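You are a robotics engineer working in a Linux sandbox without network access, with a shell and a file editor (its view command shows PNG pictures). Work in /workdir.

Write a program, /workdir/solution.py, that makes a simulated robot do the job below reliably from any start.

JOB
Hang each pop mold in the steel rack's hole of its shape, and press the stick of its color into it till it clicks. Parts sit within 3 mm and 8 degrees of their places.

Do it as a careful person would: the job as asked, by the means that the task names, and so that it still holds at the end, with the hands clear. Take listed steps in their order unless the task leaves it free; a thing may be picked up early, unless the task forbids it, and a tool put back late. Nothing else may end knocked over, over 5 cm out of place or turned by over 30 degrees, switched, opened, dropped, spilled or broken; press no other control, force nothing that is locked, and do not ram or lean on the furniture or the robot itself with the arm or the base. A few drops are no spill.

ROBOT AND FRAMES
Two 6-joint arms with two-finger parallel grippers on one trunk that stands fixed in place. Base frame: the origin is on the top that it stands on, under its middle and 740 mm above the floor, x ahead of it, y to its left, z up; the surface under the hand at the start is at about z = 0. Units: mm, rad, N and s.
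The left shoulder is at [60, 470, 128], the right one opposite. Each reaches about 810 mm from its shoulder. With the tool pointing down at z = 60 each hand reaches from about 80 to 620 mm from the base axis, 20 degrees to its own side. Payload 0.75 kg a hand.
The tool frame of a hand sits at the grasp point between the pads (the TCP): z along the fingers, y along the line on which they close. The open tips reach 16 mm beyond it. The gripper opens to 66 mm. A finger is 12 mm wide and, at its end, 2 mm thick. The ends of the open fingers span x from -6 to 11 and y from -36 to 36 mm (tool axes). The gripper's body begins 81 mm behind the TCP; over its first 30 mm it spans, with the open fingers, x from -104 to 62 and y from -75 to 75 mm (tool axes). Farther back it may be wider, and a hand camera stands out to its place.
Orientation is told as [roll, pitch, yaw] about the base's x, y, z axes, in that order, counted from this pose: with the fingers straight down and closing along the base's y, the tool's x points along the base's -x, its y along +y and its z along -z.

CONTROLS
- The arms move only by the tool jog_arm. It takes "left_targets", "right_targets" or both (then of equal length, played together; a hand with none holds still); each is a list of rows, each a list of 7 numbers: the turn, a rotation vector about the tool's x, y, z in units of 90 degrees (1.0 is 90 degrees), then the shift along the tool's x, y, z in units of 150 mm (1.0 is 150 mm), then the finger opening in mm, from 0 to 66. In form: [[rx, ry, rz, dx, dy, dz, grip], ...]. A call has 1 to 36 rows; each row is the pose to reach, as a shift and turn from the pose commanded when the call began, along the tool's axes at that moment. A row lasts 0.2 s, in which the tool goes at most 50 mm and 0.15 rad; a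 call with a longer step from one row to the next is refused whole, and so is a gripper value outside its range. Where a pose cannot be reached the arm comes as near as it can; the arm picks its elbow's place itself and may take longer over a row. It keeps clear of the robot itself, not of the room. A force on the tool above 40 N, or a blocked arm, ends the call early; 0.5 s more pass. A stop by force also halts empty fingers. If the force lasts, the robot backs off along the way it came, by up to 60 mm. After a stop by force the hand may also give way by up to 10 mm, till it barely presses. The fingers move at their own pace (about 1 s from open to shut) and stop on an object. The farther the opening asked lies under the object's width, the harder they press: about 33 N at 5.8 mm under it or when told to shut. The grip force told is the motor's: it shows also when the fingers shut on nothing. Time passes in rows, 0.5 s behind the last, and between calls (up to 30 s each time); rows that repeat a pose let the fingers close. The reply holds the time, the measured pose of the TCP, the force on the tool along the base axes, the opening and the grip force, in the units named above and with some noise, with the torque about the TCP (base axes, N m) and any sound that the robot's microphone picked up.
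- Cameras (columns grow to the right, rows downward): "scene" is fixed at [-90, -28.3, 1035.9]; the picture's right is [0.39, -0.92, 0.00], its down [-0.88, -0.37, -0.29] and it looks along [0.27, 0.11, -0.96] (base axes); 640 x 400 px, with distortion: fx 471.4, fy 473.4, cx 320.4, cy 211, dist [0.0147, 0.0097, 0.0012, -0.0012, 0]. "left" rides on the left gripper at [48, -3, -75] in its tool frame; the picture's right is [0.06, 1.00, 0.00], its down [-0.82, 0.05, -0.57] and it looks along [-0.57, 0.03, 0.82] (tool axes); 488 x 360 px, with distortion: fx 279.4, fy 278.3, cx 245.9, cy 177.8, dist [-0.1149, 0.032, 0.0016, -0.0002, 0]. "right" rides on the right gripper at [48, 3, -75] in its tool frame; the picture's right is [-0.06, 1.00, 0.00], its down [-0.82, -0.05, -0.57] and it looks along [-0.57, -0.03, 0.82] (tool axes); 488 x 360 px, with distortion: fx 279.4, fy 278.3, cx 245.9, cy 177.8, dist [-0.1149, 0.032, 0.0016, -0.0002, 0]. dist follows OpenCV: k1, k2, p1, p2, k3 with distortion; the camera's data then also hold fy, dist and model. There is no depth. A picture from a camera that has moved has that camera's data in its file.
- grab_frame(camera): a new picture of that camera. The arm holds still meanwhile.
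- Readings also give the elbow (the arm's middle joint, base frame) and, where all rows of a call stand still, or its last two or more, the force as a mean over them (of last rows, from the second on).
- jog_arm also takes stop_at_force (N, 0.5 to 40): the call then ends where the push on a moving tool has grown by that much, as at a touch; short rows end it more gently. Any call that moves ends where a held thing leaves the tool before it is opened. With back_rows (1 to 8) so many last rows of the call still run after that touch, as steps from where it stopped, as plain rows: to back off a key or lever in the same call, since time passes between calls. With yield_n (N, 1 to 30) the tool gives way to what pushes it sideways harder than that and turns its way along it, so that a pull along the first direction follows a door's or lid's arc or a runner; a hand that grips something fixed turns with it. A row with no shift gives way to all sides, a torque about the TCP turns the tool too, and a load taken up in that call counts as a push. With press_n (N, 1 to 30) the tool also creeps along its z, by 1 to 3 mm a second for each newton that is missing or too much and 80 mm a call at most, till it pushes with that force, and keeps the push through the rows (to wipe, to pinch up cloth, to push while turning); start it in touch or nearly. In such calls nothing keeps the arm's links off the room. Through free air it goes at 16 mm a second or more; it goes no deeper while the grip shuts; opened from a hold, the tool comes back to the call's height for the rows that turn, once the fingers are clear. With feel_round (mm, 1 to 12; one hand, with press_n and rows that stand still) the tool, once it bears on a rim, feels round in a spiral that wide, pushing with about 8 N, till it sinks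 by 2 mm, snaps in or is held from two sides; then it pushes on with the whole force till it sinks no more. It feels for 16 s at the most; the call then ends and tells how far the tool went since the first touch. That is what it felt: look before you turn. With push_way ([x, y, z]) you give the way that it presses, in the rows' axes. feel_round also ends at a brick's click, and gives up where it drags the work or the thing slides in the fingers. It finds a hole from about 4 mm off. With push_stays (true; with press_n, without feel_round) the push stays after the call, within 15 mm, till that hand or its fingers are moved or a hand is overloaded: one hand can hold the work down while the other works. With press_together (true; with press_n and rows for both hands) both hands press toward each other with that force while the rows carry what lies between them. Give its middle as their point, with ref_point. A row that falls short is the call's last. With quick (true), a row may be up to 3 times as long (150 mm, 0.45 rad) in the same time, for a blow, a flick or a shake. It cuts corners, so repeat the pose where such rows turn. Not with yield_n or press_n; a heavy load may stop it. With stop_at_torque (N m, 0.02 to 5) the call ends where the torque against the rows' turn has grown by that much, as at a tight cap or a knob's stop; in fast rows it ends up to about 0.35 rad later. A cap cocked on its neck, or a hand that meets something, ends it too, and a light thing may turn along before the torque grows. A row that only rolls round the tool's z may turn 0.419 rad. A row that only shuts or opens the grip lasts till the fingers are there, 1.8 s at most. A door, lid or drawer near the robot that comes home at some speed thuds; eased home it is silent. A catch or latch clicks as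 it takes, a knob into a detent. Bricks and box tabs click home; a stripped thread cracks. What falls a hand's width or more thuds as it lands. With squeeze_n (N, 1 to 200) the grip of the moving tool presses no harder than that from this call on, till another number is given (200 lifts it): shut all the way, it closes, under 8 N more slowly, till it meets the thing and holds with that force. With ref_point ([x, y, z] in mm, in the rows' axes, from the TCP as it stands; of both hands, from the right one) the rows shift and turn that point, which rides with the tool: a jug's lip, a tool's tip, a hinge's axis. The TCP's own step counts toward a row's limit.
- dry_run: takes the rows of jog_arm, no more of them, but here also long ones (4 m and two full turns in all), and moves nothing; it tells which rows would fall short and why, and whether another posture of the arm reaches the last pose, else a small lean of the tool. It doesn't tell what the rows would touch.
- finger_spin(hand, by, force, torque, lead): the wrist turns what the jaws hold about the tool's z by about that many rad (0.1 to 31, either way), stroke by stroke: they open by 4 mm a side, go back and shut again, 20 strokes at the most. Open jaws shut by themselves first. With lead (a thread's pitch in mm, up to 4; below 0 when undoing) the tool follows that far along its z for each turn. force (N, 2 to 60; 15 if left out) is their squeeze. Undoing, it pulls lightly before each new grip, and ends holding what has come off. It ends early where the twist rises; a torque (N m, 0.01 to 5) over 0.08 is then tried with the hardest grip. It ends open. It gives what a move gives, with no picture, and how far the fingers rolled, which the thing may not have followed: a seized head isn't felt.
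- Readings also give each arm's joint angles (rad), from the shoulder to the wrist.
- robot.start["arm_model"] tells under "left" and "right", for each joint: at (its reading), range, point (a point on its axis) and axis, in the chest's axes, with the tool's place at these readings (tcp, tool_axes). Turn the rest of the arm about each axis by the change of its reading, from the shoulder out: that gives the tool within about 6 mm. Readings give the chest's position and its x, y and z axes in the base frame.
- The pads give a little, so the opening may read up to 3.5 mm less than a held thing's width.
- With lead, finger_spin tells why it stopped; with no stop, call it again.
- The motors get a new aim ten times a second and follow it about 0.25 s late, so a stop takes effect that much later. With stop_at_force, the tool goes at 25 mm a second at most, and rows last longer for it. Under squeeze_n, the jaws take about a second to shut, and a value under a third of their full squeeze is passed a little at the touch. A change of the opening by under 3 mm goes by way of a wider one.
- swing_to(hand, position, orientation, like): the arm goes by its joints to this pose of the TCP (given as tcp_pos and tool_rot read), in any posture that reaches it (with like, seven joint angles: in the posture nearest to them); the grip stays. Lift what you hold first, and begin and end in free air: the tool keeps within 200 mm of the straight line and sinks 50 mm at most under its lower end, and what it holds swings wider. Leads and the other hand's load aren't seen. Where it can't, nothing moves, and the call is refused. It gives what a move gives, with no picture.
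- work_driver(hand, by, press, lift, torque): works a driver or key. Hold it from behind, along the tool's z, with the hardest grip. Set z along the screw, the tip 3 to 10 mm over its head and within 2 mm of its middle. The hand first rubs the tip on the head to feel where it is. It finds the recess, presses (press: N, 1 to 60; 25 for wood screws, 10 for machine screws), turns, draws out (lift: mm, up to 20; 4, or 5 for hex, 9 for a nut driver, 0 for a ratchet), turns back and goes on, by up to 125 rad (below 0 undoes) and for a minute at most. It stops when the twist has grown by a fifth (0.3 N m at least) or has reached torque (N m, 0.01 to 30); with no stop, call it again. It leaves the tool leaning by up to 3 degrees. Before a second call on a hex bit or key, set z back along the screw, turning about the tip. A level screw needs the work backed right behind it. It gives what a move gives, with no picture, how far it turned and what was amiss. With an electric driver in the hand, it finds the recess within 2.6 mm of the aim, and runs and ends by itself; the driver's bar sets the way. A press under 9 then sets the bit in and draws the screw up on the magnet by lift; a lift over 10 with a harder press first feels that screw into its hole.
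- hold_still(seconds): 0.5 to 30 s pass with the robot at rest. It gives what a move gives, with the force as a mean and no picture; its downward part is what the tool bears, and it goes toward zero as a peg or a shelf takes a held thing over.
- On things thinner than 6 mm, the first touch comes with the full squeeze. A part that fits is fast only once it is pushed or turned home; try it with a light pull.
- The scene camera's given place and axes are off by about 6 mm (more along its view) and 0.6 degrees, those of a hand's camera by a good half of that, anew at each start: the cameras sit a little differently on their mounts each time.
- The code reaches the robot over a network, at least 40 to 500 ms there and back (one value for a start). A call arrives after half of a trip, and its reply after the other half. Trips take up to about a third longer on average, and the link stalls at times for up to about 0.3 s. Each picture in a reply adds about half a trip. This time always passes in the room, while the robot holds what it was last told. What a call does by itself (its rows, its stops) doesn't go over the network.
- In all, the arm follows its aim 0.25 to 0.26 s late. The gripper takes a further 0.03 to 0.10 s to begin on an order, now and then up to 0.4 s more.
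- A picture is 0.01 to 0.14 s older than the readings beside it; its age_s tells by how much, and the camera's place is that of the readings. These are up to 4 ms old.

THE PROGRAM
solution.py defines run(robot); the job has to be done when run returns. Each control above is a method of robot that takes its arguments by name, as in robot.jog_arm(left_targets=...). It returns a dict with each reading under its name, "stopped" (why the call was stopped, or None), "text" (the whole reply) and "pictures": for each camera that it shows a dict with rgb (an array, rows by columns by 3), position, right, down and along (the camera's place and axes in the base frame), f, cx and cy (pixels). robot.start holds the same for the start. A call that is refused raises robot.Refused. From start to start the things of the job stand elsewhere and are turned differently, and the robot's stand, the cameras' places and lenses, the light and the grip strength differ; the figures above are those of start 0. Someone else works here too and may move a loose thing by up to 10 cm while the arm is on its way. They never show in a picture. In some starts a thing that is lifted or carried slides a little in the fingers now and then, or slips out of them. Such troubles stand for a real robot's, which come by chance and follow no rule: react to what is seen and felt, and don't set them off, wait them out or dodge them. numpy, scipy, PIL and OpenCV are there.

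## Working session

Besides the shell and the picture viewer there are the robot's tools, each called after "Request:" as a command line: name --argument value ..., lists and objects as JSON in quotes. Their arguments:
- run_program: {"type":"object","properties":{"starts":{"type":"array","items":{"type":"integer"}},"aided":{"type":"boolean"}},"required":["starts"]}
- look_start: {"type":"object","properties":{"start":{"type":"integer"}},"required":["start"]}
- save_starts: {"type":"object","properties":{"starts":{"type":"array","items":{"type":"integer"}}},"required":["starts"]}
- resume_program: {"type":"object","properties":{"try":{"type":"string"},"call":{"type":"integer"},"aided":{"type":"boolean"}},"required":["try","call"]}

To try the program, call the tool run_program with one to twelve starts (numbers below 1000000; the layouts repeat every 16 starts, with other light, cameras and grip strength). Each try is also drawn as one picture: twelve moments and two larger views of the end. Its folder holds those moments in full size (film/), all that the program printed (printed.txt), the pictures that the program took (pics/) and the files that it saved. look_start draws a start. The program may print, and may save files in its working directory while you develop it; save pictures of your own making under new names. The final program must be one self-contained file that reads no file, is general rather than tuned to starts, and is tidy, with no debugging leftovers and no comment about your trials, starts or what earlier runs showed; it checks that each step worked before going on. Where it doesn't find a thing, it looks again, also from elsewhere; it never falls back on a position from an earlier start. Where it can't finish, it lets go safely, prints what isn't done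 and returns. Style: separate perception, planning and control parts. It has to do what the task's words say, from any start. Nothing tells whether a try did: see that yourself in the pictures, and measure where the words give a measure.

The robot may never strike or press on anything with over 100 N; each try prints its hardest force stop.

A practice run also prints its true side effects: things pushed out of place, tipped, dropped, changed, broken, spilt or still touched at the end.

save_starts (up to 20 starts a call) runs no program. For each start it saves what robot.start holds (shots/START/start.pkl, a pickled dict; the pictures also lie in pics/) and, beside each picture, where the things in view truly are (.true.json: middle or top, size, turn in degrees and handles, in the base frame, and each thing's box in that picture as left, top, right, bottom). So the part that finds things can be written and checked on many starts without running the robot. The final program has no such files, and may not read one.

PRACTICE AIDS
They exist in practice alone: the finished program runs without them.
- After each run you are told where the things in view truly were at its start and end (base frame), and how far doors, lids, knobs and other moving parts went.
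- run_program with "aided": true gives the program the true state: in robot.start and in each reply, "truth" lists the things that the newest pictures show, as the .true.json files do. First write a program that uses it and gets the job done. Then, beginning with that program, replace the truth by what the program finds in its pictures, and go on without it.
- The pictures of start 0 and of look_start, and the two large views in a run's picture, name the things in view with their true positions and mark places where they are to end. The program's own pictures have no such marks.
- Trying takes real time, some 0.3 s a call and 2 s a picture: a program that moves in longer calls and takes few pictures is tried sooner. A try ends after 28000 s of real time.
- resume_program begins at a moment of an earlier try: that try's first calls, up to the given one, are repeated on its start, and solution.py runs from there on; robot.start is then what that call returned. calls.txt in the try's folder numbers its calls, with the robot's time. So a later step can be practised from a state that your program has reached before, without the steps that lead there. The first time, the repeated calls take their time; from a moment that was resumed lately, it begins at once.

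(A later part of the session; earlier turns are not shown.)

```bash
cd /workdir && ls . src dev runs && wc -l src/*.py && cat src/a_geometry.py src/b_shapes.py
```

```text
.:
dev
lsttruth.py
pics
runs
shots
solution.py
src
src_v1
start0
view

dev:
base.py
build.py
cal_004_start1.pkl
cal_007_start12.pkl
cal_007_start7.pkl
cal_007_start9.pkl
crop.py
dbg.py
e1.py
e2.py
e3.py
e4.py
e5.py
ed.py
fing.py
fit0.py
fit1.py
fr1.py
g1.py
g2.py
g3.py
g4.py
g5.py
guard.py
kin1.py
lg.py
off.py
p1.py
p2.py
p3.py
p4.py
p5.py
p6.py
p7.py
p8.py
p9.py
q1.py
q2.py
rackfits.pkl
rackfits2.pkl
s1.py
s2.py
sol.py
t_cal.py
vis0.py
vw.py

runs:
002_start12
003_start0
004_start1
004_start11
004_start2
005_start1
006_start3
007_start12
007_start7
007_start9
008_start7
009_start7

src:
a_geometry.py
b_shapes.py
c_perception.py
d_calibration.py
e_parts.py
f_world.py
g_planning.py
h_control.py
i_job.py
   172 src/a_geometry.py
   182 src/b_shapes.py
   375 src/c_perception.py
    88 src/d_calibration.py
   157 src/e_parts.py
   224 src/f_world.py
   386 src/g_planning.py
   145 src/h_control.py
   575 src/i_job.py
  2304 total
"""Hang five pop molds in their rack and press each mold's stick home.

The program has five parts:
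  geometry    rigid poses, the arms' kinematics, the shapes of the things
  perception  finds the things in pictures and calibrates the arms on the rack
  planning    chooses grasps, places and paths that touch nothing
  control     moves the soft arms along those paths
  job         the steps of the task, each one checked before the next

Units are mm and rad. A pose is a 4 x 4 matrix, in the base frame unless said otherwise.
"""
import copy
import itertools
from dataclasses import dataclass, field

import cv2
import numpy as np
from scipy.optimize import least_squares
from scipy.spatial import ConvexHull
from scipy.spatial.transform import Rotation

HANDS = ("left", "right")
DEG = np.pi / 180


# =====================================================================================
# Geometry: poses
# =====================================================================================

def _turn_about(axis, angle):
    angle = np.asarray(angle, float)
    i, j = (axis + 1) % 3, (axis + 2) % 3
    out = np.zeros(angle.shape + (4, 4))
    out[..., axis, axis] = out[..., 3, 3] = 1
    out[..., i, i] = out[..., j, j] = np.cos(angle)
    out[..., j, i] = np.sin(angle)
    out[..., i, j] = -np.sin(angle)
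    return out


def turn_x(angle):
    return _turn_about(0, angle)


def turn_y(angle):
    return _turn_about(1, angle)


def turn_z(angle):
    return _turn_about(2, angle)


def shift(x, y, z):
    x, y, z = np.broadcast_arrays(x, y, z)
    out = np.tile(np.eye(4), x.shape + (1, 1))
    out[..., :3, 3] = np.stack([x, y, z], -1)
    return out


def inverse(pose):
    return np.linalg.inv(pose)


def carry(pose, points):
    """Points (n x 3) given in a frame, as seen from outside it."""
    return points @ np.swapaxes(pose[..., :3, :3], -1, -2) + pose[..., None, :3, 3]


def to_pose(step):
    """The pose of a six-vector: rotation vector, then shift."""
    out = np.eye(4)
    out[:3, :3] = cv2.Rodrigues(np.asarray(step[:3], float))[0]
    out[:3, 3] = step[3:]
    return out


def to_step(pose):
    return np.r_[Rotation.from_matrix(pose[:3, :3]).as_rotvec(), pose[:3, 3]]


def between(a, b, share):
    return a @ to_pose(share * to_step(inverse(a) @ b))


def apart(a, b):
    """Distance and angle between two poses."""
    step = to_step(inverse(a) @ b)
    return np.linalg.norm(step[3:]), np.linalg.norm(step[:3])


def moved(pose, offset):
    return shift(*offset) @ pose


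def levelled(pose, z):
    """The level pose at that height with the same place and heading."""
    return shift(pose[0, 3], pose[1, 3], z) @ turn_z(heading(pose[:3, 0]))


def heading(vector):
    return np.arctan2(vector[1], vector[0])


def lean(pose):
    """Angle between a frame's z axis and the vertical."""
    return np.arccos(np.clip(pose[2, 2], -1, 1))


def unit(vectors):
    return vectors / np.maximum(np.linalg.norm(vectors, axis=-1, keepdims=True), 1e-9)


def other(hand):
    return HANDS[1 - HANDS.index(hand)]


DOWN = turn_y(np.pi)


# =====================================================================================
# Geometry: kinematics of one arm
# =====================================================================================

class Kinematics:
    """A six-joint arm with a spherical wrist, built from the robot's own arm model."""

    JOINTS = [0, 1, 3, 4, 5, 6]

    def __init__(self, model, chest):
        points = np.array(model["point"], float)
        shoulder, elbow, wrist = points[1], points[3], points[5]
        self.shoulder = shoulder + chest
        self.upper = np.linalg.norm(elbow - shoulder)
        self.fore = np.linalg.norm(wrist - elbow)
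        self.hand = np.linalg.norm(np.array(model["tcp"]) - wrist)
        self.sense = np.sign(model["axis"][0][2])
        self.side = np.sign(self.shoulder[1])
        swing = self.sense * model["at"][0]
        outward = (elbow - shoulder) @ [np.cos(swing), np.sin(swing), 0]
        self.crook = np.arctan2(outward, elbow[2] - shoulder[2]) - model["at"][1]
        self.low, self.high = np.array(model["range"], float)[self.JOINTS].T

    def links(self, q):
        """Frames of the upper arm, the forearm and the tool for joint angles (... x 6)."""
        q = np.asarray(q, float)
        upper = shift(*self.shoulder) @ turn_z(self.sense * q[..., 0]) @ turn_y(q[..., 1] + self.crook)
        fore = upper @ shift(0, 0, self.upper) @ turn_y(q[..., 2] - self.crook)
        wrist = turn_z(self.sense * q[..., 3]) @ turn_y(q[..., 4]) @ turn_z(self.sense * q[..., 5])
        return upper, fore, fore @ shift(0, 0, self.fore) @ wrist @ shift(0, 0, self.hand)

    def tool(self, q):
        return self.links(q)[2]

    def solve(self, pose):
        """Joint angles for tool poses, elbow up and wrist unflipped; NaN where out of reach."""
        wrist = pose[..., :3, 3] - self.hand * pose[..., :3, 2] - self.shoulder
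        swing = np.arctan2(wrist[..., 1], wrist[..., 0])
        cosine = ((wrist ** 2).sum(-1) - self.upper ** 2 - self.fore ** 2) / (2 * self.upper * self.fore)
        bend = np.arccos(np.where(np.abs(cosine) <= 1, cosine, np.nan))
        rise = (np.arctan2(np.hypot(wrist[..., 0], wrist[..., 1]), wrist[..., 2])
                - np.arctan2(self.fore * np.sin(bend), self.upper + self.fore * np.cos(bend)))
        rest = turn_y(-rise - bend) @ turn_z(-swing) @ pose
        return np.stack([self.sense * swing, rise - self.crook, bend + self.crook,
                         self.sense * np.arctan2(rest[..., 1, 2], rest[..., 0, 2]),
                         np.arccos(np.clip(rest[..., 2, 2], -1, 1)),
                         self.sense * np.arctan2(rest[..., 2, 1], -rest[..., 2, 0])], -1)

    def leeway(self, q):
        """How far (rad) postures are from joint stops and singular postures; below 0: unusable."""
        low = np.maximum(self.low, [-1.9, -9, self.crook + 0.3, -2.2, 0.25, -9])
        high = np.minimum(self.high, [2.7, 9, 9, 2.2, 9, 9])
        return np.nan_to_num(np.minimum(q - low, high - q).min(-1), nan=-1.0)


# =====================================================================================
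# Geometry: shapes of the things
# =====================================================================================

COLOURS = ("purple", "red", "orange", "green", "yellow")      # in the order of the leaflet
HUES = dict(purple=272, red=359, orange=24, green=125, yellow=46)
SYMMETRY = dict(purple=3, red=24, orange=6, green=2, yellow=4)

# Two reaches each of: the rack's hole, the mold's top and foot, its cavity's top and floor.
CUTS = dict(purple=((19.8, 15.5), (19.8, 13.8), (16.9, 11.1), (15.3, 11.9), (16.5, 10.6)),
            red=((19.9, 19.9), (19.2, 19.2), (14.8, 14.8), (15.3, 15.3), (14.2, 14.2)),
            orange=((19.4, 19.4), (18.4, 18.4), (15.5, 15.5), (14.9, 14.9), (13.4, 13.4)),
            green=((23.5, 15.3), (22.3, 14.8), (18.2, 10.5), (18.3, 11.5), (16.8, 10.6)),
            yellow=((17.6, 21.7), (16.4, 21.0), (14.1, 19.0), (13.6, 16.9), (12.1, 16.2)))

RACK_TOP, HOLE_PITCH, BLOCK_TOP = 72.0, 64.0, 52.0
COLLAR_RADIUS, COLLAR_DEPTH, MOLD_DEPTH = 25.0, 18.0, 82.0
CAP_RADIUS, CAP_TOP, PLUG_DEPTH, HANDLE_TOP, BLADE_DEPTH = 27.0, 4.0, 6.0, 45.8, 49.8
HANDLE_HALF, BLADE_HALF = (10.8, 6.3), (5.9, 1.4)
LEAFLET_LEAN = 27 * DEG
OPEN = 66.0                  # the fingers' widest gap
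FINGERTIP = 16.5             # how far they reach along the tool's z
PINCH = (2.5, 0.0, 8.0)      # the middle of their tips' pads, in the tool's frame


def polygon(reaches):
    """The convex outline whose sides, at evenly spread directions, lie that far from the middle."""
    angles = np.arange(len(reaches)) * 2 * np.pi / len(reaches)
    normals = np.c_[np.cos(angles), np.sin(angles)]
    return np.array([np.linalg.solve(normals[[i - 1, i]], [reaches[i - 1], reaches[i]])
                     for i in range(len(reaches))])


def ellipse(a, b=None, corners=36):
    angles = np.arange(corners) * 2 * np.pi / corners
    return np.c_[a * np.cos(angles), (b or a) * np.sin(angles)]


def rectangle(a, b, bevel=0.0):
    if not bevel:
        return np.array([[a, -b], [a, b], [-a, b], [-a, -b]], float)
    corner = (a + b - bevel) / np.sqrt(2)
    return polygon([a, corner, b, corner] * 2)


def section(colour, reaches):
    """The outline that goes with a colour: triangle, circle, hexagon, oval or square."""
    if colour in ("red", "green"):
        return ellipse(*reaches, corners=24)
    return polygon(reaches * 4) if colour == "yellow" else polygon(reaches * 3) @ [[0, 1], [-1, 0]]


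def ring(outline, z):
    return np.c_[outline, np.full(len(outline), float(z))]


class Solid:
    """A convex body, given by its corners."""

    def __init__(self, *rings):
        self.corners = np.vstack(rings)
        self.planes = np.unique(np.round(ConvexHull(self.corners).equations, 5), axis=0)
        self.low, self.high = self.corners.min(0), self.corners.max(0)

    def blocks(self, eye, points, margin):
        """Which sight lines from the eye to the points pass through the body, grown by margin."""
        start = self.planes[:, :3] @ eye + self.planes[:, 3] - margin
        slope = (points - eye) @ self.planes[:, :3].T
        crossing = -start / np.where(np.abs(slope) < 1e-9, 1e-9, slope)
        enters = np.where(slope < 0, crossing, 0).max(1)
        leaves = np.where(slope >= 0, crossing, 1).min(1)
        return np.maximum(enters, 0) < np.minimum(leaves, 1)

    def distance(self, points, horizon):
        """How far points are outside the body, at the least; rough beyond the horizon."""
        gaps = np.linalg.norm(np.maximum(np.maximum(self.low - points, points - self.high), 0), axis=1)
        close = gaps < horizon
        nearest = (points[close] @ self.planes[:, :3].T + self.planes[:, 3]).max(1)
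        gaps[close] = np.where(gaps[close] > 0, np.maximum(gaps[close], nearest), nearest)
        return gaps


def box(x, y, z):
    return Solid(np.array(list(itertools.product(x, y, z)), float))


def cylinder(radius, bottom, top, corners=12):
    return Solid(ring(ellipse(radius, corners=corners), bottom), ring(ellipse(radius, corners=corners), top))


def finger_solids(gap):
    """The two fingers in the tool's frame: for each, the tapering tip and the knuckle."""
    tip = np.array([[7.5, 0, 16.5], [7.5, 1.6, 16.5], [-2.3, 0, 16.5], [-2.3, 1.6, 16.5],
                    [21, 0, -50], [21, 31, -50], [-26, 7, -50], [-26, 31, -50]])
    knuckle = np.array(list(itertools.product((-28, 27), (3, 34), (-81, -40))), float)
    return [Solid((corners + [0, gap / 2, 0]) * [1, side, 1]) for side in (-1, 1) for corners in (tip, knuckle)]


def hole(colour):
    """A hole's frame in the rack's frame."""
    return shift(HOLE_PITCH * (COLOURS.index(colour) - 2), 0, 0)


# The rack's and the block's origins are the middles of their top faces; the leaflet's is the
# middle of its foot, with y to its back.
FURNITURE = dict(
    rack=[box((-170, 170), (-40, 40), (-3, 0)), box((-170, 170), (-50, 50), (-RACK_TOP, 3 - RACK_TOP)),
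          box((-170, -158), (-40, 40), (-RACK_TOP, 0)), box((158, 170), (-40, 40), (-RACK_TOP, 0))],
    block=[box((-95, 95), (-58, 58), (-BLOCK_TOP, 0))],
    leaflet=[Solid(ring(rectangle(215, 100) + [0, 95], 0), ring(rectangle(215, 10) + [0, 138], 270))],
    carton=[cylinder(90, 0, 180)])

# The parts of the robot that never move: the camera's mast and the arms' feet, with the room it keeps round these.
STAND = [(np.eye(4), cylinder(52, 0, 45)), (np.eye(4), cylinder(34, 0, 110)), (np.eye(4), cylinder(24, 0, 700)),
         (np.eye(4), box((-90, 110), (-110, 110), (540, 800)))] + [
    (shift(60, 470 * side, 0), solid) for side in (-1, 1)
    for solid in (cylinder(118, 0, 32), cylinder(85, 0, 98), cylinder(56, 0, 170), box((-200, 0), (-65, 65), (0, 70)))]

# The room that a parked arm takes up.
PARKED = {hand: (shift(60, 460 * side, 0), box((-60, 320), (-90, 90), (290, 540))) for hand, side in zip(HANDS, (1, -1))}


class Mold:
    """Its origin is the middle of its rim, z up, turned like its hole."""

    def __init__(self, colour):
        self.colour, self.name, self.symmetry = colour, f"{colour} mold", SYMMETRY[colour]
        _, top, foot, ledge, floor = (section(colour, reaches) for reaches in CUTS[colour])
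        collar, lip = ellipse(COLLAR_RADIUS), ellipse(COLLAR_RADIUS - 0.5)
        self.solids = [Solid(ring(lip, 0), ring(collar, -0.5), ring(collar, -COLLAR_DEPTH)),
                       Solid(ring(top, -COLLAR_DEPTH), ring(foot, -MOLD_DEPTH))]
        self.openings = [ring(ellipse(21.9), 0), ring(ledge, -15), ring(floor, -79.5)]
        self.middle = np.array([0, 0, -35.0])
        self.rolls = np.arange(0, 360 / self.symmetry, 20) * DEG
        self.hull = np.vstack([ring(ellipse(COLLAR_RADIUS, corners=12), z) for z in (0, -COLLAR_DEPTH)]
                              + [ring(ellipse(20, corners=8), z) for z in (-40, -60, -MOLD_DEPTH)])
        self.crown = self.hull[:24]          # what shows when it is home
        self.standing, self.lying = rest(self, np.eye(4)), rest(self, turn_x(82 * DEG))
        self.rests = [(1.0, self.standing), (0.8, rest(self, turn_x(np.pi)))]
        self.rests += [(0.85, pose) for pose in HEADINGS @ self.lying]


class Stick:
    """Its origin is the middle of its cap's underside, z along the handle, x along the handle's width."""

    def __init__(self, colour):
        self.colour, self.name, self.symmetry = colour, f"{colour} stick", 2
        cap, lip = ellipse(CAP_RADIUS), ellipse(CAP_RADIUS - 0.5)
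        handle, blade = rectangle(*HANDLE_HALF, bevel=2.5), rectangle(*BLADE_HALF)
        self.solids = [Solid(ring(lip, 0), ring(cap, 0.5), ring(cap, CAP_TOP - 0.5), ring(lip, CAP_TOP)),
                       Solid(ring(ellipse(21.5), 0), ring(ellipse(21.5), 1 - PLUG_DEPTH),
                             ring(ellipse(20.5), -PLUG_DEPTH)),
                       Solid(ring(handle, CAP_TOP), ring(handle, HANDLE_TOP - 2.5),
                             ring(rectangle(*np.subtract(HANDLE_HALF, 2.5)), HANDLE_TOP)),
                       Solid(ring(blade, -PLUG_DEPTH), ring(blade, -BLADE_DEPTH))]
        self.openings = []
        self.middle = np.array([0, 0, 3.0])
        self.rolls = np.arange(0, 180, 30) * DEG
        self.hull = np.vstack([ring(ellipse(CAP_RADIUS, corners=12), 2), ring(handle[::2], HANDLE_TOP),
                               ring(blade, -BLADE_DEPTH), [[0, 0, -25], [0, 0, 25]]])
        self.crown = self.hull[:16]          # what shows when it is home
        edgeways = turn_z(np.pi / 2)
        self.on_handle = [rest(self, turn_x(116.3 * DEG)), rest(self, turn_x(109.5 * DEG) @ edgeways)]
        self.on_blade = [rest(self, turn_x(63 * DEG)), rest(self, turn_x(68 * DEG) @ edgeways)]
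        self.rests = [(0.95, pose) for pose in HEADINGS[:12:3] @ shift(0, 0, PLUG_DEPTH)]
        for odds, lying in zip((1.0, 0.9, 0.97), self.on_handle + self.on_blade):
            self.rests += [(odds, pose) for pose in HEADINGS @ lying]


HEADINGS = turn_z(np.arange(24) * 15 * DEG)


def rest(part, turned):
    """The pose in which a part, turned like that, touches the table."""
    return moved(turned, (0, 0, -min(carry(turned, solid.corners)[:, 2].min() for solid in part.solids)))


MOLDS = {colour: Mold(colour) for colour in COLOURS}
STICKS = {colour: Stick(colour) for colour in COLOURS}
PARTS = [*MOLDS.values(), *STICKS.values()]
```

```bash
cd /workdir && cat src/h_control.py src/i_job.py
```

```text
# =====================================================================================
# Control: moving the soft arms
# =====================================================================================

class Setback(Exception):
    """A step did not work out. The job looks again and tries anew."""


class Impasse(Setback):
    """A step cannot be done as things stand. The job turns to another part first."""


class Rig:
    """The robot's controls, in terms of postures.

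    The joints stick until their aim is some way ahead. So each move leads every joint by that
    much, and takes the lead back once the joint is there. A joint that has moved comes to rest a
    little off at random, so fine corrections move as few joints as will do.
    """

    STICTION = np.array([5.0, 7.5, 5.0, 1.3, 1.3, 3.2]) * 1e-3
    SCATTER = 2.5e-3
    JOINT_CHOICES = np.array(list(itertools.product((0, 1), repeat=6)))[1:]
    MARKS = np.array([[0, 0, 0], [0, 0, 60], [25, 0, 30], [-25, 0, 30]], float)
    ROWS = 25

    def __init__(self, robot):
        self.robot, self.state = robot, robot.start
        chest = np.array(self.state["chest position"], float)
        self.arms = {hand: Kinematics(self.state["arm_model"][hand], chest) for hand in HANDS}
        self.opening = {hand: OPEN for hand in HANDS}
        self.clicks = 0

    def read(self, hand):
        """The tool's pose as the motors tell it."""
        roll, pitch, yaw = self.state[f"{hand}_tool_rot"]
        return shift(*self.state[f"{hand}_tcp_pos"]) @ turn_z(yaw) @ turn_y(pitch) @ turn_x(roll) @ DOWN

    def joints(self, hand):
        """The joint readings; those reckoned from the tool's pose are the finer ones."""
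        coarse = np.array(self.state[f"{hand}_joint angles"])[Kinematics.JOINTS]
        fine = self.arms[hand].solve(self.read(hand))
        return fine if (np.abs(fine - coarse) < 0.05).all() else coarse

    def gap(self, hand):
        return self.state[f"{hand}_finger_gap"]

    def listen(self, reply):
        self.clicks += any(word in str(reply.get("heard")) for word in ("snap", "click"))
        return reply

    def picture(self, camera):
        return self.listen(self.robot.grab_frame(camera=camera))["pictures"][camera]

    def rows(self, hand, changes):
        """The robot's rows for changes of the tool's pose, with no jump where they pass a half turn."""
        steps = np.array([to_step(change) for change in changes])
        for before, turn in zip(steps[:, :3], steps[1:, :3]):
            if before @ turn < -4:
                turn *= 1 - 2 * np.pi / np.linalg.norm(turn)
        rows = np.c_[steps / np.repeat([np.pi / 2, 150], 3), np.full(len(steps), self.opening[hand])]
        return {f"{hand}_targets": rows.tolist()}

    def jog(self, hand, changes, **options):
        """Play changes of the tool's pose, each counted from where the call begins."""
        try:
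            self.state = self.listen(self.robot.jog_arm(**self.rows(hand, changes), **options))
        except self.robot.Refused as refusal:
            raise Setback(f"the {hand} arm refused a move: {refusal}") from None
        return self.state

    def allows(self, hand, postures):
        """Whether the robot lets the arm come by these postures to the last one, so near its own body."""
        way = np.vstack([np.linspace(self.joints(hand), postures[0], 16)[1:-1], postures])
        changes = inverse(self.read(hand)) @ self.arms[hand].tool(way)
        try:
            verdict = self.robot.dry_run(**self.rows(hand, changes))["text"]
        except self.robot.Refused:
            return True
        return not ("body" in verdict and f" {len(way)} (" in verdict)

    def play(self, hand, postures):
        """Go through postures, one a row."""
        start = self.joints(hand)
        lead, aims = np.zeros(6), []
        for step, posture in zip(np.diff([start, *postures], axis=0), postures):
            lead = np.where(np.abs(step) * len(postures) > 5e-4, np.sign(step) * self.STICTION, lead)
            aims.append(posture + lead)
        tools = self.arms[hand].tool(np.array([start, *aims, aims[-1], aims[-1], postures[-1]]))
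        stopped = self.jog(hand, inverse(tools[0]) @ tools[1:])["stopped"]
        if stopped:
            raise Setback(f"the {hand} arm was stopped: {stopped}")

    def marks(self, hand, q):
        """Where points round the fingertips are, scaled so that a difference's norm is a mean distance.

        Height counts half: parts are taken and put from above.
        """
        return (carry(self.arms[hand].tool(q), self.MARKS) * (0.5, 0.5, 0.25)).reshape(*q.shape[:-1], -1)

    def miss(self, hand, goal):
        return np.linalg.norm(self.marks(hand, goal) - self.marks(hand, self.joints(hand)))

    def follow(self, hand, postures):
        """Go along a path of postures that begins at the present one."""
        for first in range(1, len(postures), self.ROWS):
            stretch = postures[first:first + self.ROWS]
            drift = self.joints(hand) - postures[first - 1]
            fading = np.clip(1 - np.arange(1, len(stretch) + 1) / min(len(stretch), 5), 0, 1)
            self.play(hand, stretch + drift * fading[:, None])
            if self.miss(hand, stretch[-1]) > 30:
                raise Setback(f"the {hand} arm fell short")

    def settle(self, hand, goal, tolerance):
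        """Nudge the arm onto a nearby posture. It gives up before the nudges add up to a push."""
        nudged = 0
        for _ in range(6):
            now = self.joints(hand)
            error = self.marks(hand, goal) - self.marks(hand, now)
            if np.linalg.norm(error) < tolerance or np.linalg.norm(nudged) > 3.5:
                return
            slopes = (self.marks(hand, now + 1e-3 * np.eye(6)) - self.marks(hand, now)).T / 1e-3
            choices = slopes * self.JOINT_CHOICES[:, None]
            steps = np.linalg.pinv(choices, rcond=1e-2) @ error
            expected = ((steps @ slopes.T - error) ** 2).sum(1) + ((choices * self.SCATTER) ** 2).sum((1, 2))
            self.play(hand, np.linspace(now, now + steps[expected.argmin()], int(np.linalg.norm(error) / 10) + 2)[1:])
            nudged = nudged + slopes @ steps[expected.argmin()] - (self.marks(hand, self.joints(hand))
                                                                   - self.marks(hand, now))

    def push(self, hand, force, **options):
        """Press straight down with that force."""
        self.jog(hand, [np.eye(4)] * 7, press_n=force, push_way=(-self.read(hand)[2, :3]).tolist(), **options)

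    def grip(self, hand, opening):
        """Move the fingers and wait till they rest."""
        self.opening[hand] = float(np.clip(opening, 0, OPEN))
        for _ in range(3):
            before = self.gap(hand)
            if abs(before - self.opening[hand]) < 1.5 and opening > 0:
                break
            self.jog(hand, [np.eye(4)] * 2)
            if abs(self.gap(hand) - before) < 0.5:
                break


# =====================================================================================
# Control: looking and moving with the room in mind
# =====================================================================================

def trace(*words):
    pass


class Worker:
    """Moves one arm at a time along planned paths, and takes pictures with true camera poses."""

    SWINGS = ((0, 0), (0.9, -1.0), (0.5, 0.9))      # ways to park the arms, which hide different spots

    def __init__(self, robot):
        self.rig, self.world = Rig(robot), World()
        self.lenses = {hand: View(robot.start["pictures"][hand]) for hand in HANDS}
        seats = {hand: inverse(self.rig.read(hand)) @ self.lenses[hand].told for hand in HANDS}
        self.calibration = Calibration(self.rig.arms, seats)
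        self.planner = Planner(self.calibration, self.world, self.rig.allows)
        self.scene_error = np.eye(4)
        for hand, view in self.lenses.items():
            fit = fit_fingers(view, self.rig.read(hand), self.rig.gap(hand))
            if fit.quality > 0.5:
                self.calibration.add_fingers(hand, view.pose, fit)

    def tool(self, hand):
        return self.calibration.tool(hand, self.rig.joints(hand))

    def hands_for(self, spot):
        """Both hands, the one with the nearer shoulder first."""
        return sorted(HANDS, key=lambda hand: np.linalg.norm(self.rig.arms[hand].shoulder[:2] - spot[:2]))

    def posed(self, hand, view):
        """Give a hand's picture the camera's true pose, and what screens it."""
        tool, hold = self.tool(hand), self.world.hold
        view.pose = tool @ self.calibration.seat(hand)
        view.screens = [(tool, solid, 2.0) for solid in finger_solids(self.rig.gap(hand))]
        view.load = (tool @ inverse(hold.grasp), hold.part.solids) if hold and hold.hand == hand else None
        return view

    def view(self, hand):
        return self.posed(hand, View(self.rig.picture(hand)))

    def scene_views(self):
        """Pictures of the whole table, each with the arms parked in another way."""
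        for swings in self.SWINGS:
            for hand, swing in zip(HANDS, swings):
                self.park(hand, swing)
            view = View(self.rig.picture("scene"))
            view.pose = self.scene_error @ view.told
            yield view

    def look_at(self, hand, points, slant, like=None, **options):
        """A picture of some points from a posture near `like`, or None if the hand cannot get one."""
        like = self.rig.joints(hand) if like is None else like
        goal = self.planner.look(hand, self.posed(hand, self.lenses[hand]), points, like, slant * DEG,
                                 self.rig.gap(hand), **options)
        if goal is None:
            return None
        self.travel(hand, goal)
        return self.view(hand)

    def park(self, hand, swing=0.0):
        arm = self.rig.arms[hand]
        tool = shift(*arm.shoulder) @ turn_z(-arm.side * swing) @ shift(210, -20 * arm.side, 190) @ DOWN
        goal = self.calibration.joints(hand, tool)
        if self.rig.miss(hand, goal) > 30:
            self.travel(hand, goal, alone=False)

    def travel(self, hand, goal, alone=True):
        """Go to a posture by a free path. The other arm is parked first."""
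        if alone:
            self.park(other(hand))
        corners = self.planner.path(hand, self.rig.joints(hand), goal, self.rig.gap(hand))
        if corners is None:
            raise Setback(f"there is no free path for the {hand} arm")
        try:
            self.rig.follow(hand, self.planner.steps(hand, corners, 30, 0.1))
        except Setback:
            self.planner.caution = min(self.planner.caution + 6, 18)
            raise

    def travel_to(self, hand, tool):
        """Go to a true tool pose by a free path."""
        goal = self.calibration.joints(hand, tool)
        if not np.isfinite(goal).all():
            raise Setback(f"the {hand} arm does not reach so far")
        self.travel(hand, goal)
        self.rig.settle(hand, goal, 3)

    def glide(self, hand, tool):
        """Move the tool in a straight line to a true pose; gives the posture for that pose."""
        start = self.tool(hand)
        distance, angle = apart(start, tool)
        shares = np.linspace(0, 1, int(max(distance / 9, angle / 0.06)) + 2)
        q, leeway = self.planner.postures(hand, np.array([between(start, tool, share) for share in shares]))
        if leeway.min() < -0.08:
            raise Setback(f"the {hand} arm cannot go straight there")
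        self.rig.follow(hand, q)
        return q[-1]

    def advance(self, hand, tool, tolerance):
        """Glide a short way and settle; tells whether nothing was in the way."""
        way = unit(tool[:3, 3] - self.tool(hand)[:3, 3])
        goal = self.glide(hand, tool)
        first = (tool - self.tool(hand))[:3, 3] @ way
        if (tool - self.tool(hand))[:3, 3] @ way < 7:
            self.rig.settle(hand, goal, tolerance)
        trace("    adv", first, (self.tool(hand) - tool)[:3, 3], self.rig.miss(hand, goal))
        return (tool - self.tool(hand))[:3, 3] @ way < 3.5

    def withdraw(self, hand, width):
        """Open the fingers a little, draw them back, and open them wide."""
        self.rig.grip(hand, width + SPARE)
        self.glide(hand, self.tool(hand) @ shift(0, 0, -BACK_OFF))
        self.rig.grip(hand, OPEN)


# =====================================================================================
# The job: finding things
# =====================================================================================

class Finder(Worker):
    """Keeps the world up to date by taking the right pictures."""

    def get_to_know_room(self):
        """Find the furniture, calibrate on the rack, and then find the parts roughly."""
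        world, found = self.world, set()
        world.survey_furniture(View(self.rig.robot.start["pictures"]["scene"]))
        for view in self.scene_views():
            found |= world.survey_furniture(view, found)
            if {"rack", "block", "leaflet"} <= found:
                break
        if "rack" not in world.furniture:
            raise Setback("the rack was not found")
        self.calibration.rack_stands_at(world.furniture["rack"])
        for hand in self.hands_for(world.furniture["rack"][:3, 3]):
            self.calibrate(hand)
        self.align_scene()
        for view in self.scene_views():
            world.survey_from_afar(view)
            if len(world.poses) == len(PARTS):
                break
        trace("room", {name: pose[:2, 3] for name, pose in world.furniture.items()}, self.scene_error[:3, 3],
              {part.name: (pose[:3, 3], round(lean(pose) / DEG)) for part, pose in world.poses.items()})

    def calibrate(self, hand):
        """Show the rack to a hand from several postures, and solve for what the readings miss."""
        calibration, taken, good, misses = self.calibration, [], 0, 0
        while good < 7 and len(taken) < 14:
            goal = self.planner.calibration_look(hand, taken, first=good < 2)
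            if goal is None:
                break
            taken.append(goal)
            try:
                self.travel(hand, goal)
            except Setback:
                continue
            view, rack = self.view(hand), calibration.rack
            fit = fit_plate(view, RACK_EDGES, rack, near(rack, 2 * DEG, 10), (8, 6, 4, 3, 2, 2))
            if good < 2 or fit.quality < 0.75:
                fit = find_rack_near(view, rack, 60 if good < 2 else 120)
            trace("cal", hand, fit.count, fit.quality, to_step(inverse(rack) @ fit.pose) / np.repeat([DEG, 1], 3))
            if fit.quality < 0.7 or fit.support < 70:
                misses += 1
                if misses % 2 == 0 and self.refind_rack():
                    calibration.rack_stands_at(self.world.furniture["rack"])
                continue
            if good and np.linalg.norm(fit.pose[:2, 3] - rack[:2, 3]) > (12 if good >= 3 else 25):
< truncated lines 317-403 >
...:
                points = carry(world.furniture["rack"], HOLE_EDGES[part.colour].points)
                view = self.look_at(hand, points, slant, without=["rack"], **options)
                seen = view is not None and world.sight_hole(view, part.colour)
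            else:
                view = self.look_at(hand, carry(world.poses[mold], mold.crown), slant, without=[mold], **options)
                seen = view is not None and world.sight_seated(view, mold)
            trace("  home seen", seen, (world.home(part) - before)[:3, 3])
            if seen:
                return
        self.refind_rack()
        raise Setback(f"the place for the {part.name} is not where it was")


# =====================================================================================
# The job: bringing the parts home
# =====================================================================================

class Job(Finder):
    """Molds first, in the leaflet's order, then the sticks."""

    ROUNDS, TRIES = 3, 10
    HOME_WITHIN = (6, 3, 5 * DEG, 8 * DEG)
    MISHAPS = (Setback, ValueError, cv2.error)

    def __init__(self, robot):
        super().__init__(robot)
        self.clicked = set()         # sticks that were heard to click
        self.hands = {}              # part -> both hands, the one that put it home first
        self.reasons = {}            # part -> what last went wrong with it

    def do(self):
        world = self.world
        self.get_to_know_room()
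        for _ in range(self.ROUNDS):
            for part in [*MOLDS.values(), *PARTS]:
                if part not in world.placed and (isinstance(part, Mold) or MOLDS[part.colour] in world.placed):
                    self.bring_home(part)
            for colour in COLOURS:
                top = STICKS[colour] if STICKS[colour] in world.placed else MOLDS[colour]
                if top in world.placed and not self.attempt(top, self.confirm, top):
                    world.placed.discard(top)
            if len(world.placed) == len(PARTS):
                break
            world.dead_ends.clear()

    def attempt(self, part, step, *arguments):
        """Do a step and give what it gives; if it goes wrong, note why and give None."""
        try:
            return step(*arguments)
        except self.MISHAPS as mishap:
            trace("SETBACK", part and part.name, repr(mishap))
            self.reasons[part] = mishap
            return None

    def bring_home(self, part):
        """Take and put a part until it is seen to be home, or there is no way on."""
        shunned, clicks = [], self.rig.clicks
        self.planner.caution = 0
        for _ in range(self.TRIES):
            done = self.attempt(part, self.next_move, part, shunned)
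            if done:
                self.world.placed.add(part)
                return
            if done is None:
                self.attempt(None, self.recover)
            if isinstance(part, Stick) and self.rig.clicks > clicks:
                self.clicked.add(part)
            if done is None and isinstance(self.reasons[part], Impasse):
                break
        self.free_hands()

    def next_move(self, part, shunned):
        """Tells whether a part is home; if it is not, moves it one leg nearer."""
        world = self.world
        if world.hold is None:
            in_rack = world.seated(part) and self.inspect(part, self.hands_to_see(part))
            if in_rack and self.is_home(part):
                return True
            if part in self.clicked:
                raise Impasse(f"the {part.name} has clicked, but was not seen in its place")
            if not in_rack:
                self.find(part)
                if self.is_home(part):
                    return True
            self.pick(part, shunned)
        if world.hold is not None:
            self.put(shunned)
        return False

    def hands_to_see(self, part):
        return self.hands.get(part) or self.hands_for(self.world.home(part)[:3, 3])

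    def is_home(self, part):
        return (self.world.misfit(part) < self.HOME_WITHIN).all() and (isinstance(part, Mold) or part in self.clicked)

    def confirm(self, part):
        return self.inspect(part, self.hands_to_see(part)) and self.is_home(part)

    # ---------------------------------------------------------------------------------
    # Taking

    def pick(self, part, shunned):
        """Grasp a part and lift it. A stick that already sits in its mold is pressed instead."""
        world, rig = self.world, self.rig
        leg = self.planner.route(part, shunned)
        if leg is None:
            raise Impasse(f"there is no way to take the {part.name}")
        hand, tool = leg.hand, leg.start @ leg.grasp
        trace("pick", part.name, hand, "slant", round(180 - lean(tool) / DEG), "tilt", round(180 - lean(leg.grasp) / DEG),
              leg.width, "to", leg.place[:3, 3], round(lean(leg.place) / DEG), leg.home)
        shunned.append((hand, tool))
        self.travel_to(hand, tool @ shift(0, 0, -BACK_OFF))
        tool = moved(tool, self.last_look(hand, part))
        rig.grip(hand, leg.width + SPARE)
        try:
            self.reach_round(hand, part, tool)
            hold = self.close_on(leg, part)
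        except Setback:
            self.withdraw(hand, leg.width)
            raise
        shunned.pop()
        in_mold = isinstance(part, Stick) and leg.home and (world.misfit(part)[:3] < (4, 5, 5 * DEG)).all()
        world.forget(part)
        world.hold = hold
        if in_mold:
            place = moved(leg.place, (tool @ inverse(leg.grasp) - leg.place)[:3, 3])
            self.glide(hand, place @ hold.grasp)
            self.press(place)
            self.release(leg.place)
        else:
            self.glide(hand, moved(tool, (0, 0, LIFT)))
            self.check_hold()

    def last_look(self, hand, part):
        """See that a part is still in front of the fingers, and tell by how much to correct its place."""
        world, view, before = self.world, self.view(hand), self.world.poses[part]
        if world.seated(part):
            world.sight_seated(view, part)
        elif part not in world.survey_closely(view) and not bears_out(view, part, before):
            raise Setback(f"the {part.name} is not where it was")
        if part not in world.poses or not alike(before, world.poses[part], 7, 12 * DEG):
            raise Setback(f"the {part.name} has moved")
        trace("  last look", to_step(inverse(before) @ world.poses[part]) / np.repeat([DEG, 1], 3))
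        return (world.poses[part] - before)[:3, 3]

    def reach_round(self, hand, part, tool):
        """Bring the open fingers round a part, with one more look just before."""
        free = self.advance(hand, tool @ shift(0, 0, -26), 1.5)
        pose = self.world.poses[part]
        if not bears_out(self.view(hand), part, pose, self.world.screens(pose[:3, 3], [part])):
            raise Setback(f"the {part.name} is no longer in front of the fingers")
        if not (free and self.advance(hand, tool @ shift(0, 0, -12), 2.5) and self.advance(hand, tool, 1.0)):
            raise Setback(f"the fingers did not get round the {part.name}")

    def close_on(self, leg, part):
        """Shut the fingers. Their gap tells whether they hold the part, and across which of its sides."""
        self.rig.grip(leg.hand, 0)
        trace("  gripped", self.rig.gap(leg.hand))
        sides = [(leg.width, leg.grasp)]
        for halves in (HANDLE_HALF, BLADE_HALF):
            if leg.width / 2 in halves:
                sides.append((2 * sum(halves) - leg.width, turn_z(np.pi / 2) @ leg.grasp))
        for width, grasp in sides:
            if -4.5 < self.rig.gap(leg.hand) - width < (3 if isinstance(part, Stick) else 4):
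                return Hold(leg.hand, part, grasp, width)
        raise Setback(f"the fingers did not close on the {part.name}")

    def check_hold(self):
        """Measure how the part sits in the fingers, or find that it has left them."""
        world, hold = self.world, self.world.hold
        tool, view = self.tool(hold.hand), self.view(hold.hand)
        view.load = None
        pose, empty = tool @ inverse(hold.grasp), self.rig.gap(hold.hand) < min(hold.width - 5, 6)
        grasp = None if empty else measure_grasp(view, tool, hold)
        trace("  hold", self.rig.gap(hold.hand), None if grasp is None else to_step(inverse(grasp) @ hold.grasp) / np.repeat([DEG, 1], 3))
        if grasp is not None:
            hold.grasp = grasp
        elif empty or not bears_out(view, hold.part, pose):
            if self.rig.gap(hold.hand) > 6:
                self.lay_down()
                raise Setback(f"the {hold.part.name} sat askew in the fingers")
            home = world.home(hold.part)
            below = moved(hold.part.rests[0][1], (*pose[:2, 3], 0))
            world.note(hold.part, home if np.linalg.norm((pose - home)[:2, 3]) < 15 else below, measured=False)
            world.hold = None
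            self.rig.grip(hold.hand, OPEN)
            raise Setback(f"the {hold.part.name} is not in the fingers")

    # ---------------------------------------------------------------------------------
    # Putting

    def put(self, shunned):
        """Put the held part home, or down where it can be taken in a better way."""
        world, hold = self.world, self.world.hold
        hand, part = hold.hand, hold.part
        leg = self.planner.route(part, shunned) if hold.refusals < 2 else None
        if leg is None:
            self.lay_down()
            return
        place = leg.place
        trace("put", part.name, place[:3, 3], leg.home)
        if leg.home:
            twist = inverse(world.home(part)) @ place
            self.sight_home(part, hand, moved(place @ hold.grasp, (0, 0, LIFT)))
            place = world.home(part) @ twist
        self.travel_to(hand, moved(place @ hold.grasp, (0, 0, LIFT)))
        self.check_hold()
        if not np.all(np.array(apart(leg.grasp, hold.grasp)) < (12, 10 * DEG)):
            raise Setback(f"the {part.name} has slid in the fingers")
        if not leg.home:
            self.set_down(place)
            return
        self.hands[part] = [hand, other(hand)]
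        if isinstance(part, Mold):
            self.lower(place, ((70, 0.9), (57, 1.5), (42, 1.5), (27, 1.2), (13, 1.0), (0.5, 1.0)))
        else:
            self.lower(place, ((56, 1.5), (42, 2.5), (27, 2.0), (13, 1.2), (7.5, 0.5)))
            self.glide(hand, moved(place @ hold.grasp, (0, 0, 2)))
            self.press(place)
        self.release(place)

    def lower(self, place, stations):
        """Lower the held part to heights above a place, each within a tolerance. It is lifted again if it meets anything."""
        hold = self.world.hold
        for height, tolerance in stations:
            if not self.advance(hold.hand, moved(place @ hold.grasp, (0, 0, height)), tolerance):
                hold.refusals += 1
                self.glide(hold.hand, moved(place @ hold.grasp, (0, 0, LIFT)))
                raise Setback(f"the {hold.part.name} met something on its way down")

    def set_down(self, place):
        """Lower the held part till it touches the table, and let go."""
        hold = self.world.hold
        self.lower(place, ((50, 4), (30, 2.5)))
        for height, tolerance in ((14, 2.0), (0.5, 1.2)):
            if not self.advance(hold.hand, moved(place @ hold.grasp, (0, 0, height)), tolerance):
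                self.rig.push(hold.hand, 1)
                break
        self.release(place)

    def lay_down(self):
        """Set the held part down anywhere there is room."""
        hold, place = self.world.hold, self.planner.resting_place()
        trace("lay down", hold.part.name, None if place is None else place[:3, 3])
        if place is None:
            raise Impasse(f"there is no room to set down the {hold.part.name}")
        self.travel_to(hold.hand, moved(place @ hold.grasp, (0, 0, LIFT)))
        self.set_down(place)

    def press(self, place):
        """Press the held stick into its mold, harder and harder till it clicks; then ease off."""
        rig, hold, clicks = self.rig, self.world.hold, self.rig.clicks

        def height():
            return (self.tool(hold.hand) - place @ hold.grasp)[2, 3]

        trace("  pre-press", (self.tool(hold.hand) - place @ hold.grasp)[:3, 3], rig.state[f"{hold.hand}_contact_force"])
        for force in (8, 13, 19, 26):
            on_rim = force > 8 and height() > PLUG_DEPTH - 2
            rig.push(hold.hand, force, **(dict(feel_round=4) if on_rim else {}))
            trace("  press", force, on_rim, (self.tool(hold.hand) - place @ hold.grasp)[:3, 3], rig.state[f"{hold.hand}_contact_force"], rig.state.get("heard"), rig.state["stopped"])
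            if rig.clicks > clicks or height() < -6:
                break
        rig.push(hold.hand, 1)
        trace("  eased", (self.tool(hold.hand) - place @ hold.grasp)[:3, 3], rig.state[f"{hold.hand}_contact_force"])

    def release(self, place):
        hold, self.world.hold = self.world.hold, None
        self.world.note(hold.part, place, measured=True)
        self.withdraw(hold.hand, hold.width)

    # ---------------------------------------------------------------------------------
    # When something has gone wrong

    def recover(self):
        """Raise a hand that is still low, see whether it holds what it held, and open an empty one."""
        for hand in HANDS:
            tool, hold = self.tool(hand), self.world.hold
            holding = hold is not None and hold.hand == hand
            if holding:
                self.rig.grip(hand, 0)
                lowest = carry(tool @ inverse(hold.grasp), hold.part.hull)[:, 2].min()
                if lowest < LIFT - 15:
                    self.glide(hand, moved(tool, (0, 0, LIFT - lowest)))
                self.check_hold()
            else:
                if self.planner.clearance(hand, self.rig.joints(hand)[None], self.rig.gap(hand))[0] < 8:
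                    self.glide(hand, tool @ shift(0, 0, -40))
                self.rig.grip(hand, OPEN)

    def free_hands(self):
        """Set down what is held, if anything."""
        for _ in range(3):
            if self.world.hold is not None:
                self.attempt(None, self.lay_down)
            if self.world.hold is not None:
                self.attempt(None, self.recover)

    def wind_up(self):
        """Leave the hands empty and clear of the work, and print what is not done."""
        self.free_hands()
        for hand in HANDS:
            self.attempt(None, self.park, hand)
        for part in PARTS:
            if part not in self.world.placed:
                reason = f" ({self.reasons[part]})" if part in self.reasons else ""
                print(f"Not done: the {part.name} was not seen in its place{reason}.")


def run(robot):
    job = Job(robot)
    try:
        job.do()
    except Job.MISHAPS as mishap:
        print(f"Stopped early: {mishap}.")
    finally:
        job.wind_up()
```

```bash
cd /workdir && sed -n 160,262p src/i_job.py; ls runs/009_start7 runs/008_start7
```

```text
                continue
            view, rack = self.view(hand), calibration.rack
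            fit = fit_plate(view, RACK_EDGES, rack, near(rack, 2 * DEG, 10), (8, 6, 4, 3, 2, 2))
            if good < 2 or fit.quality < 0.75:
                fit = find_rack_near(view, rack, 60 if good < 2 else 120)
            trace("cal", hand, fit.count, fit.quality, to_step(inverse(rack) @ fit.pose) / np.repeat([DEG, 1], 3))
            if fit.quality < 0.7 or fit.support < 70:
                misses += 1
                if misses % 2 == 0 and self.refind_rack():
                    calibration.rack_stands_at(self.world.furniture["rack"])
                continue
            if good and np.linalg.norm(fit.pose[:2, 3] - rack[:2, 3]) > (12 if good >= 3 else 25):
                calibration.rack_stands_at(fit.pose)
            calibration.add_rack(hand, self.rig.joints(hand), view.pose, fit)
            calibration.solve()
            self.world.furniture["rack"] = calibration.rack
            good += 1
        trace("calibrated", calibration.rack[:3, 3], calibration.errors[hand] / np.r_[[DEG] * 9, [1] * 6])
        if good < 3:
            raise Setback(f"the {hand} hand got no good look at the rack")

    def align_scene(self):
        """Put the scene camera's pose right, by where it shows the rack."""
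        rack = self.calibration.rack
        seen = next((pose for pose in map(find_rack, self.scene_views()) if pose is not None), rack)
        if np.all(np.array(apart(seen, rack)) < (35, 4 * DEG)):
            self.scene_error = rack @ inverse(seen)
        self.world.furniture["rack"] = seen
        self.world.furniture = {name: self.scene_error @ pose for name, pose in self.world.furniture.items()}

    def refind_rack(self):
        """Look for the rack from afar; tells whether it has been moved."""
        pose = next((pose for pose in map(self.world.rack_from_afar, self.scene_views()) if pose is not None), None)
        trace("refind rack", None if pose is None else apart(pose, self.world.furniture["rack"]))
        if pose is None or np.all(np.array(apart(pose, self.world.furniture["rack"])) < (6, 2.5 * DEG)):
            return False
        self.world.move_rack(pose)
        return True

    def find(self, part):
        """Measure a loose part from close by. It is sought all over the table if it is not where it was."""
        world = self.world
        last = world.poses[part][:3, 3] if part in world.poses else world.furniture["rack"][:3, 3]
        if part in world.poses and self.examine(part):
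            return
        for view in itertools.chain(self.scene_views(), self.sweep(last)):
            for _ in range(3):
                world.survey_from_afar(view)
                if part in world.poses and self.examine(part):
                    return
        raise Impasse(f"the {part.name} was not found")

    def sweep(self, start):
        """Pictures from high above spots all over the table, beginning near one."""
        spots = np.array(list(itertools.product(range(-20, 520, 160), range(-450, 451, 180), [20.0])))
        for spot in sorted(spots, key=lambda spot: np.linalg.norm(spot - start)):
            for hand in self.hands_for(spot):
                view = self.look_at(hand, ring(ellipse(60, corners=8), 0) + spot, 10, distances=(260, 320))
                if view is not None:
                    yield view
                    break

    def examine(self, part):
        """Look closely where a part is thought to be; tells whether it was seen, there or nearby."""
        world, pose = self.world, self.world.poses[part]
        upright_stick = isinstance(part, Stick) and lean(pose) < 30 * DEG
        for hand, slant in itertools.product(self.hands_for(pose[:3, 3]), (35 if upright_stick else 5, 25)):
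            view = self.look_at(hand, carry(pose, part.hull), slant, without=[part])
            if view is not None:
                if part in world.survey_closely(view):
                    trace("found", part.name, hand, world.poses[part][:3, 3], round(lean(world.poses[part]) / DEG))
                    return True
                if part not in world.poses or not world.unexplained(view, part.colour, [], 0).any():
                    break
        trace("not found", part.name, pose[:3, 3])
        world.dead_ends.append((part, pose[:3, 3]))
        world.forget(part)
        return False

    def inspect(self, part, hands):
        """Look closely at a part that should be home; tells whether it is about there."""
        for _ in range(2):
            for hand, slant in itertools.product(hands, (15, 30) if isinstance(part, Mold) else (28, 40)):
                view = self.look_at(hand, carry(self.world.poses[part], part.crown), slant, without=[part])
                if view is not None and self.world.sight_seated(view, part):
                    trace("seated", part.name, hand, self.world.misfit(part) / (1, 1, DEG, DEG))
                    return True
            trace("not seated", part.name)
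            if not self.refind_rack():
                break
        return False

    def sight_home(self, part, hand, hover):
        """With a part in hand, measure its hole or its mold from near the pose that the hand will hover at."""
        world, mold = self.world, MOLDS[part.colour]
        options = dict(like=self.calibration.joints(hand, hover), turn=moved(hover, -hover[:3, 3]))
        for slant in (15, 32):
            before = world.home(part)
            if part is mold:
                points = carry(world.furniture["rack"], HOLE_EDGES[part.colour].points)
                view = self.look_at(hand, points, slant, without=["rack"], **options)
                seen = view is not None and world.sight_hole(view, part.colour)
            else:
runs/008_start7:
calls.txt
film
film.png
log.pkl
pics
printed.txt
say.txt
solution.py

runs/009_start7:
calls.txt
film
film.png
guard.pkl
pics
printed.txt
solution.py
```

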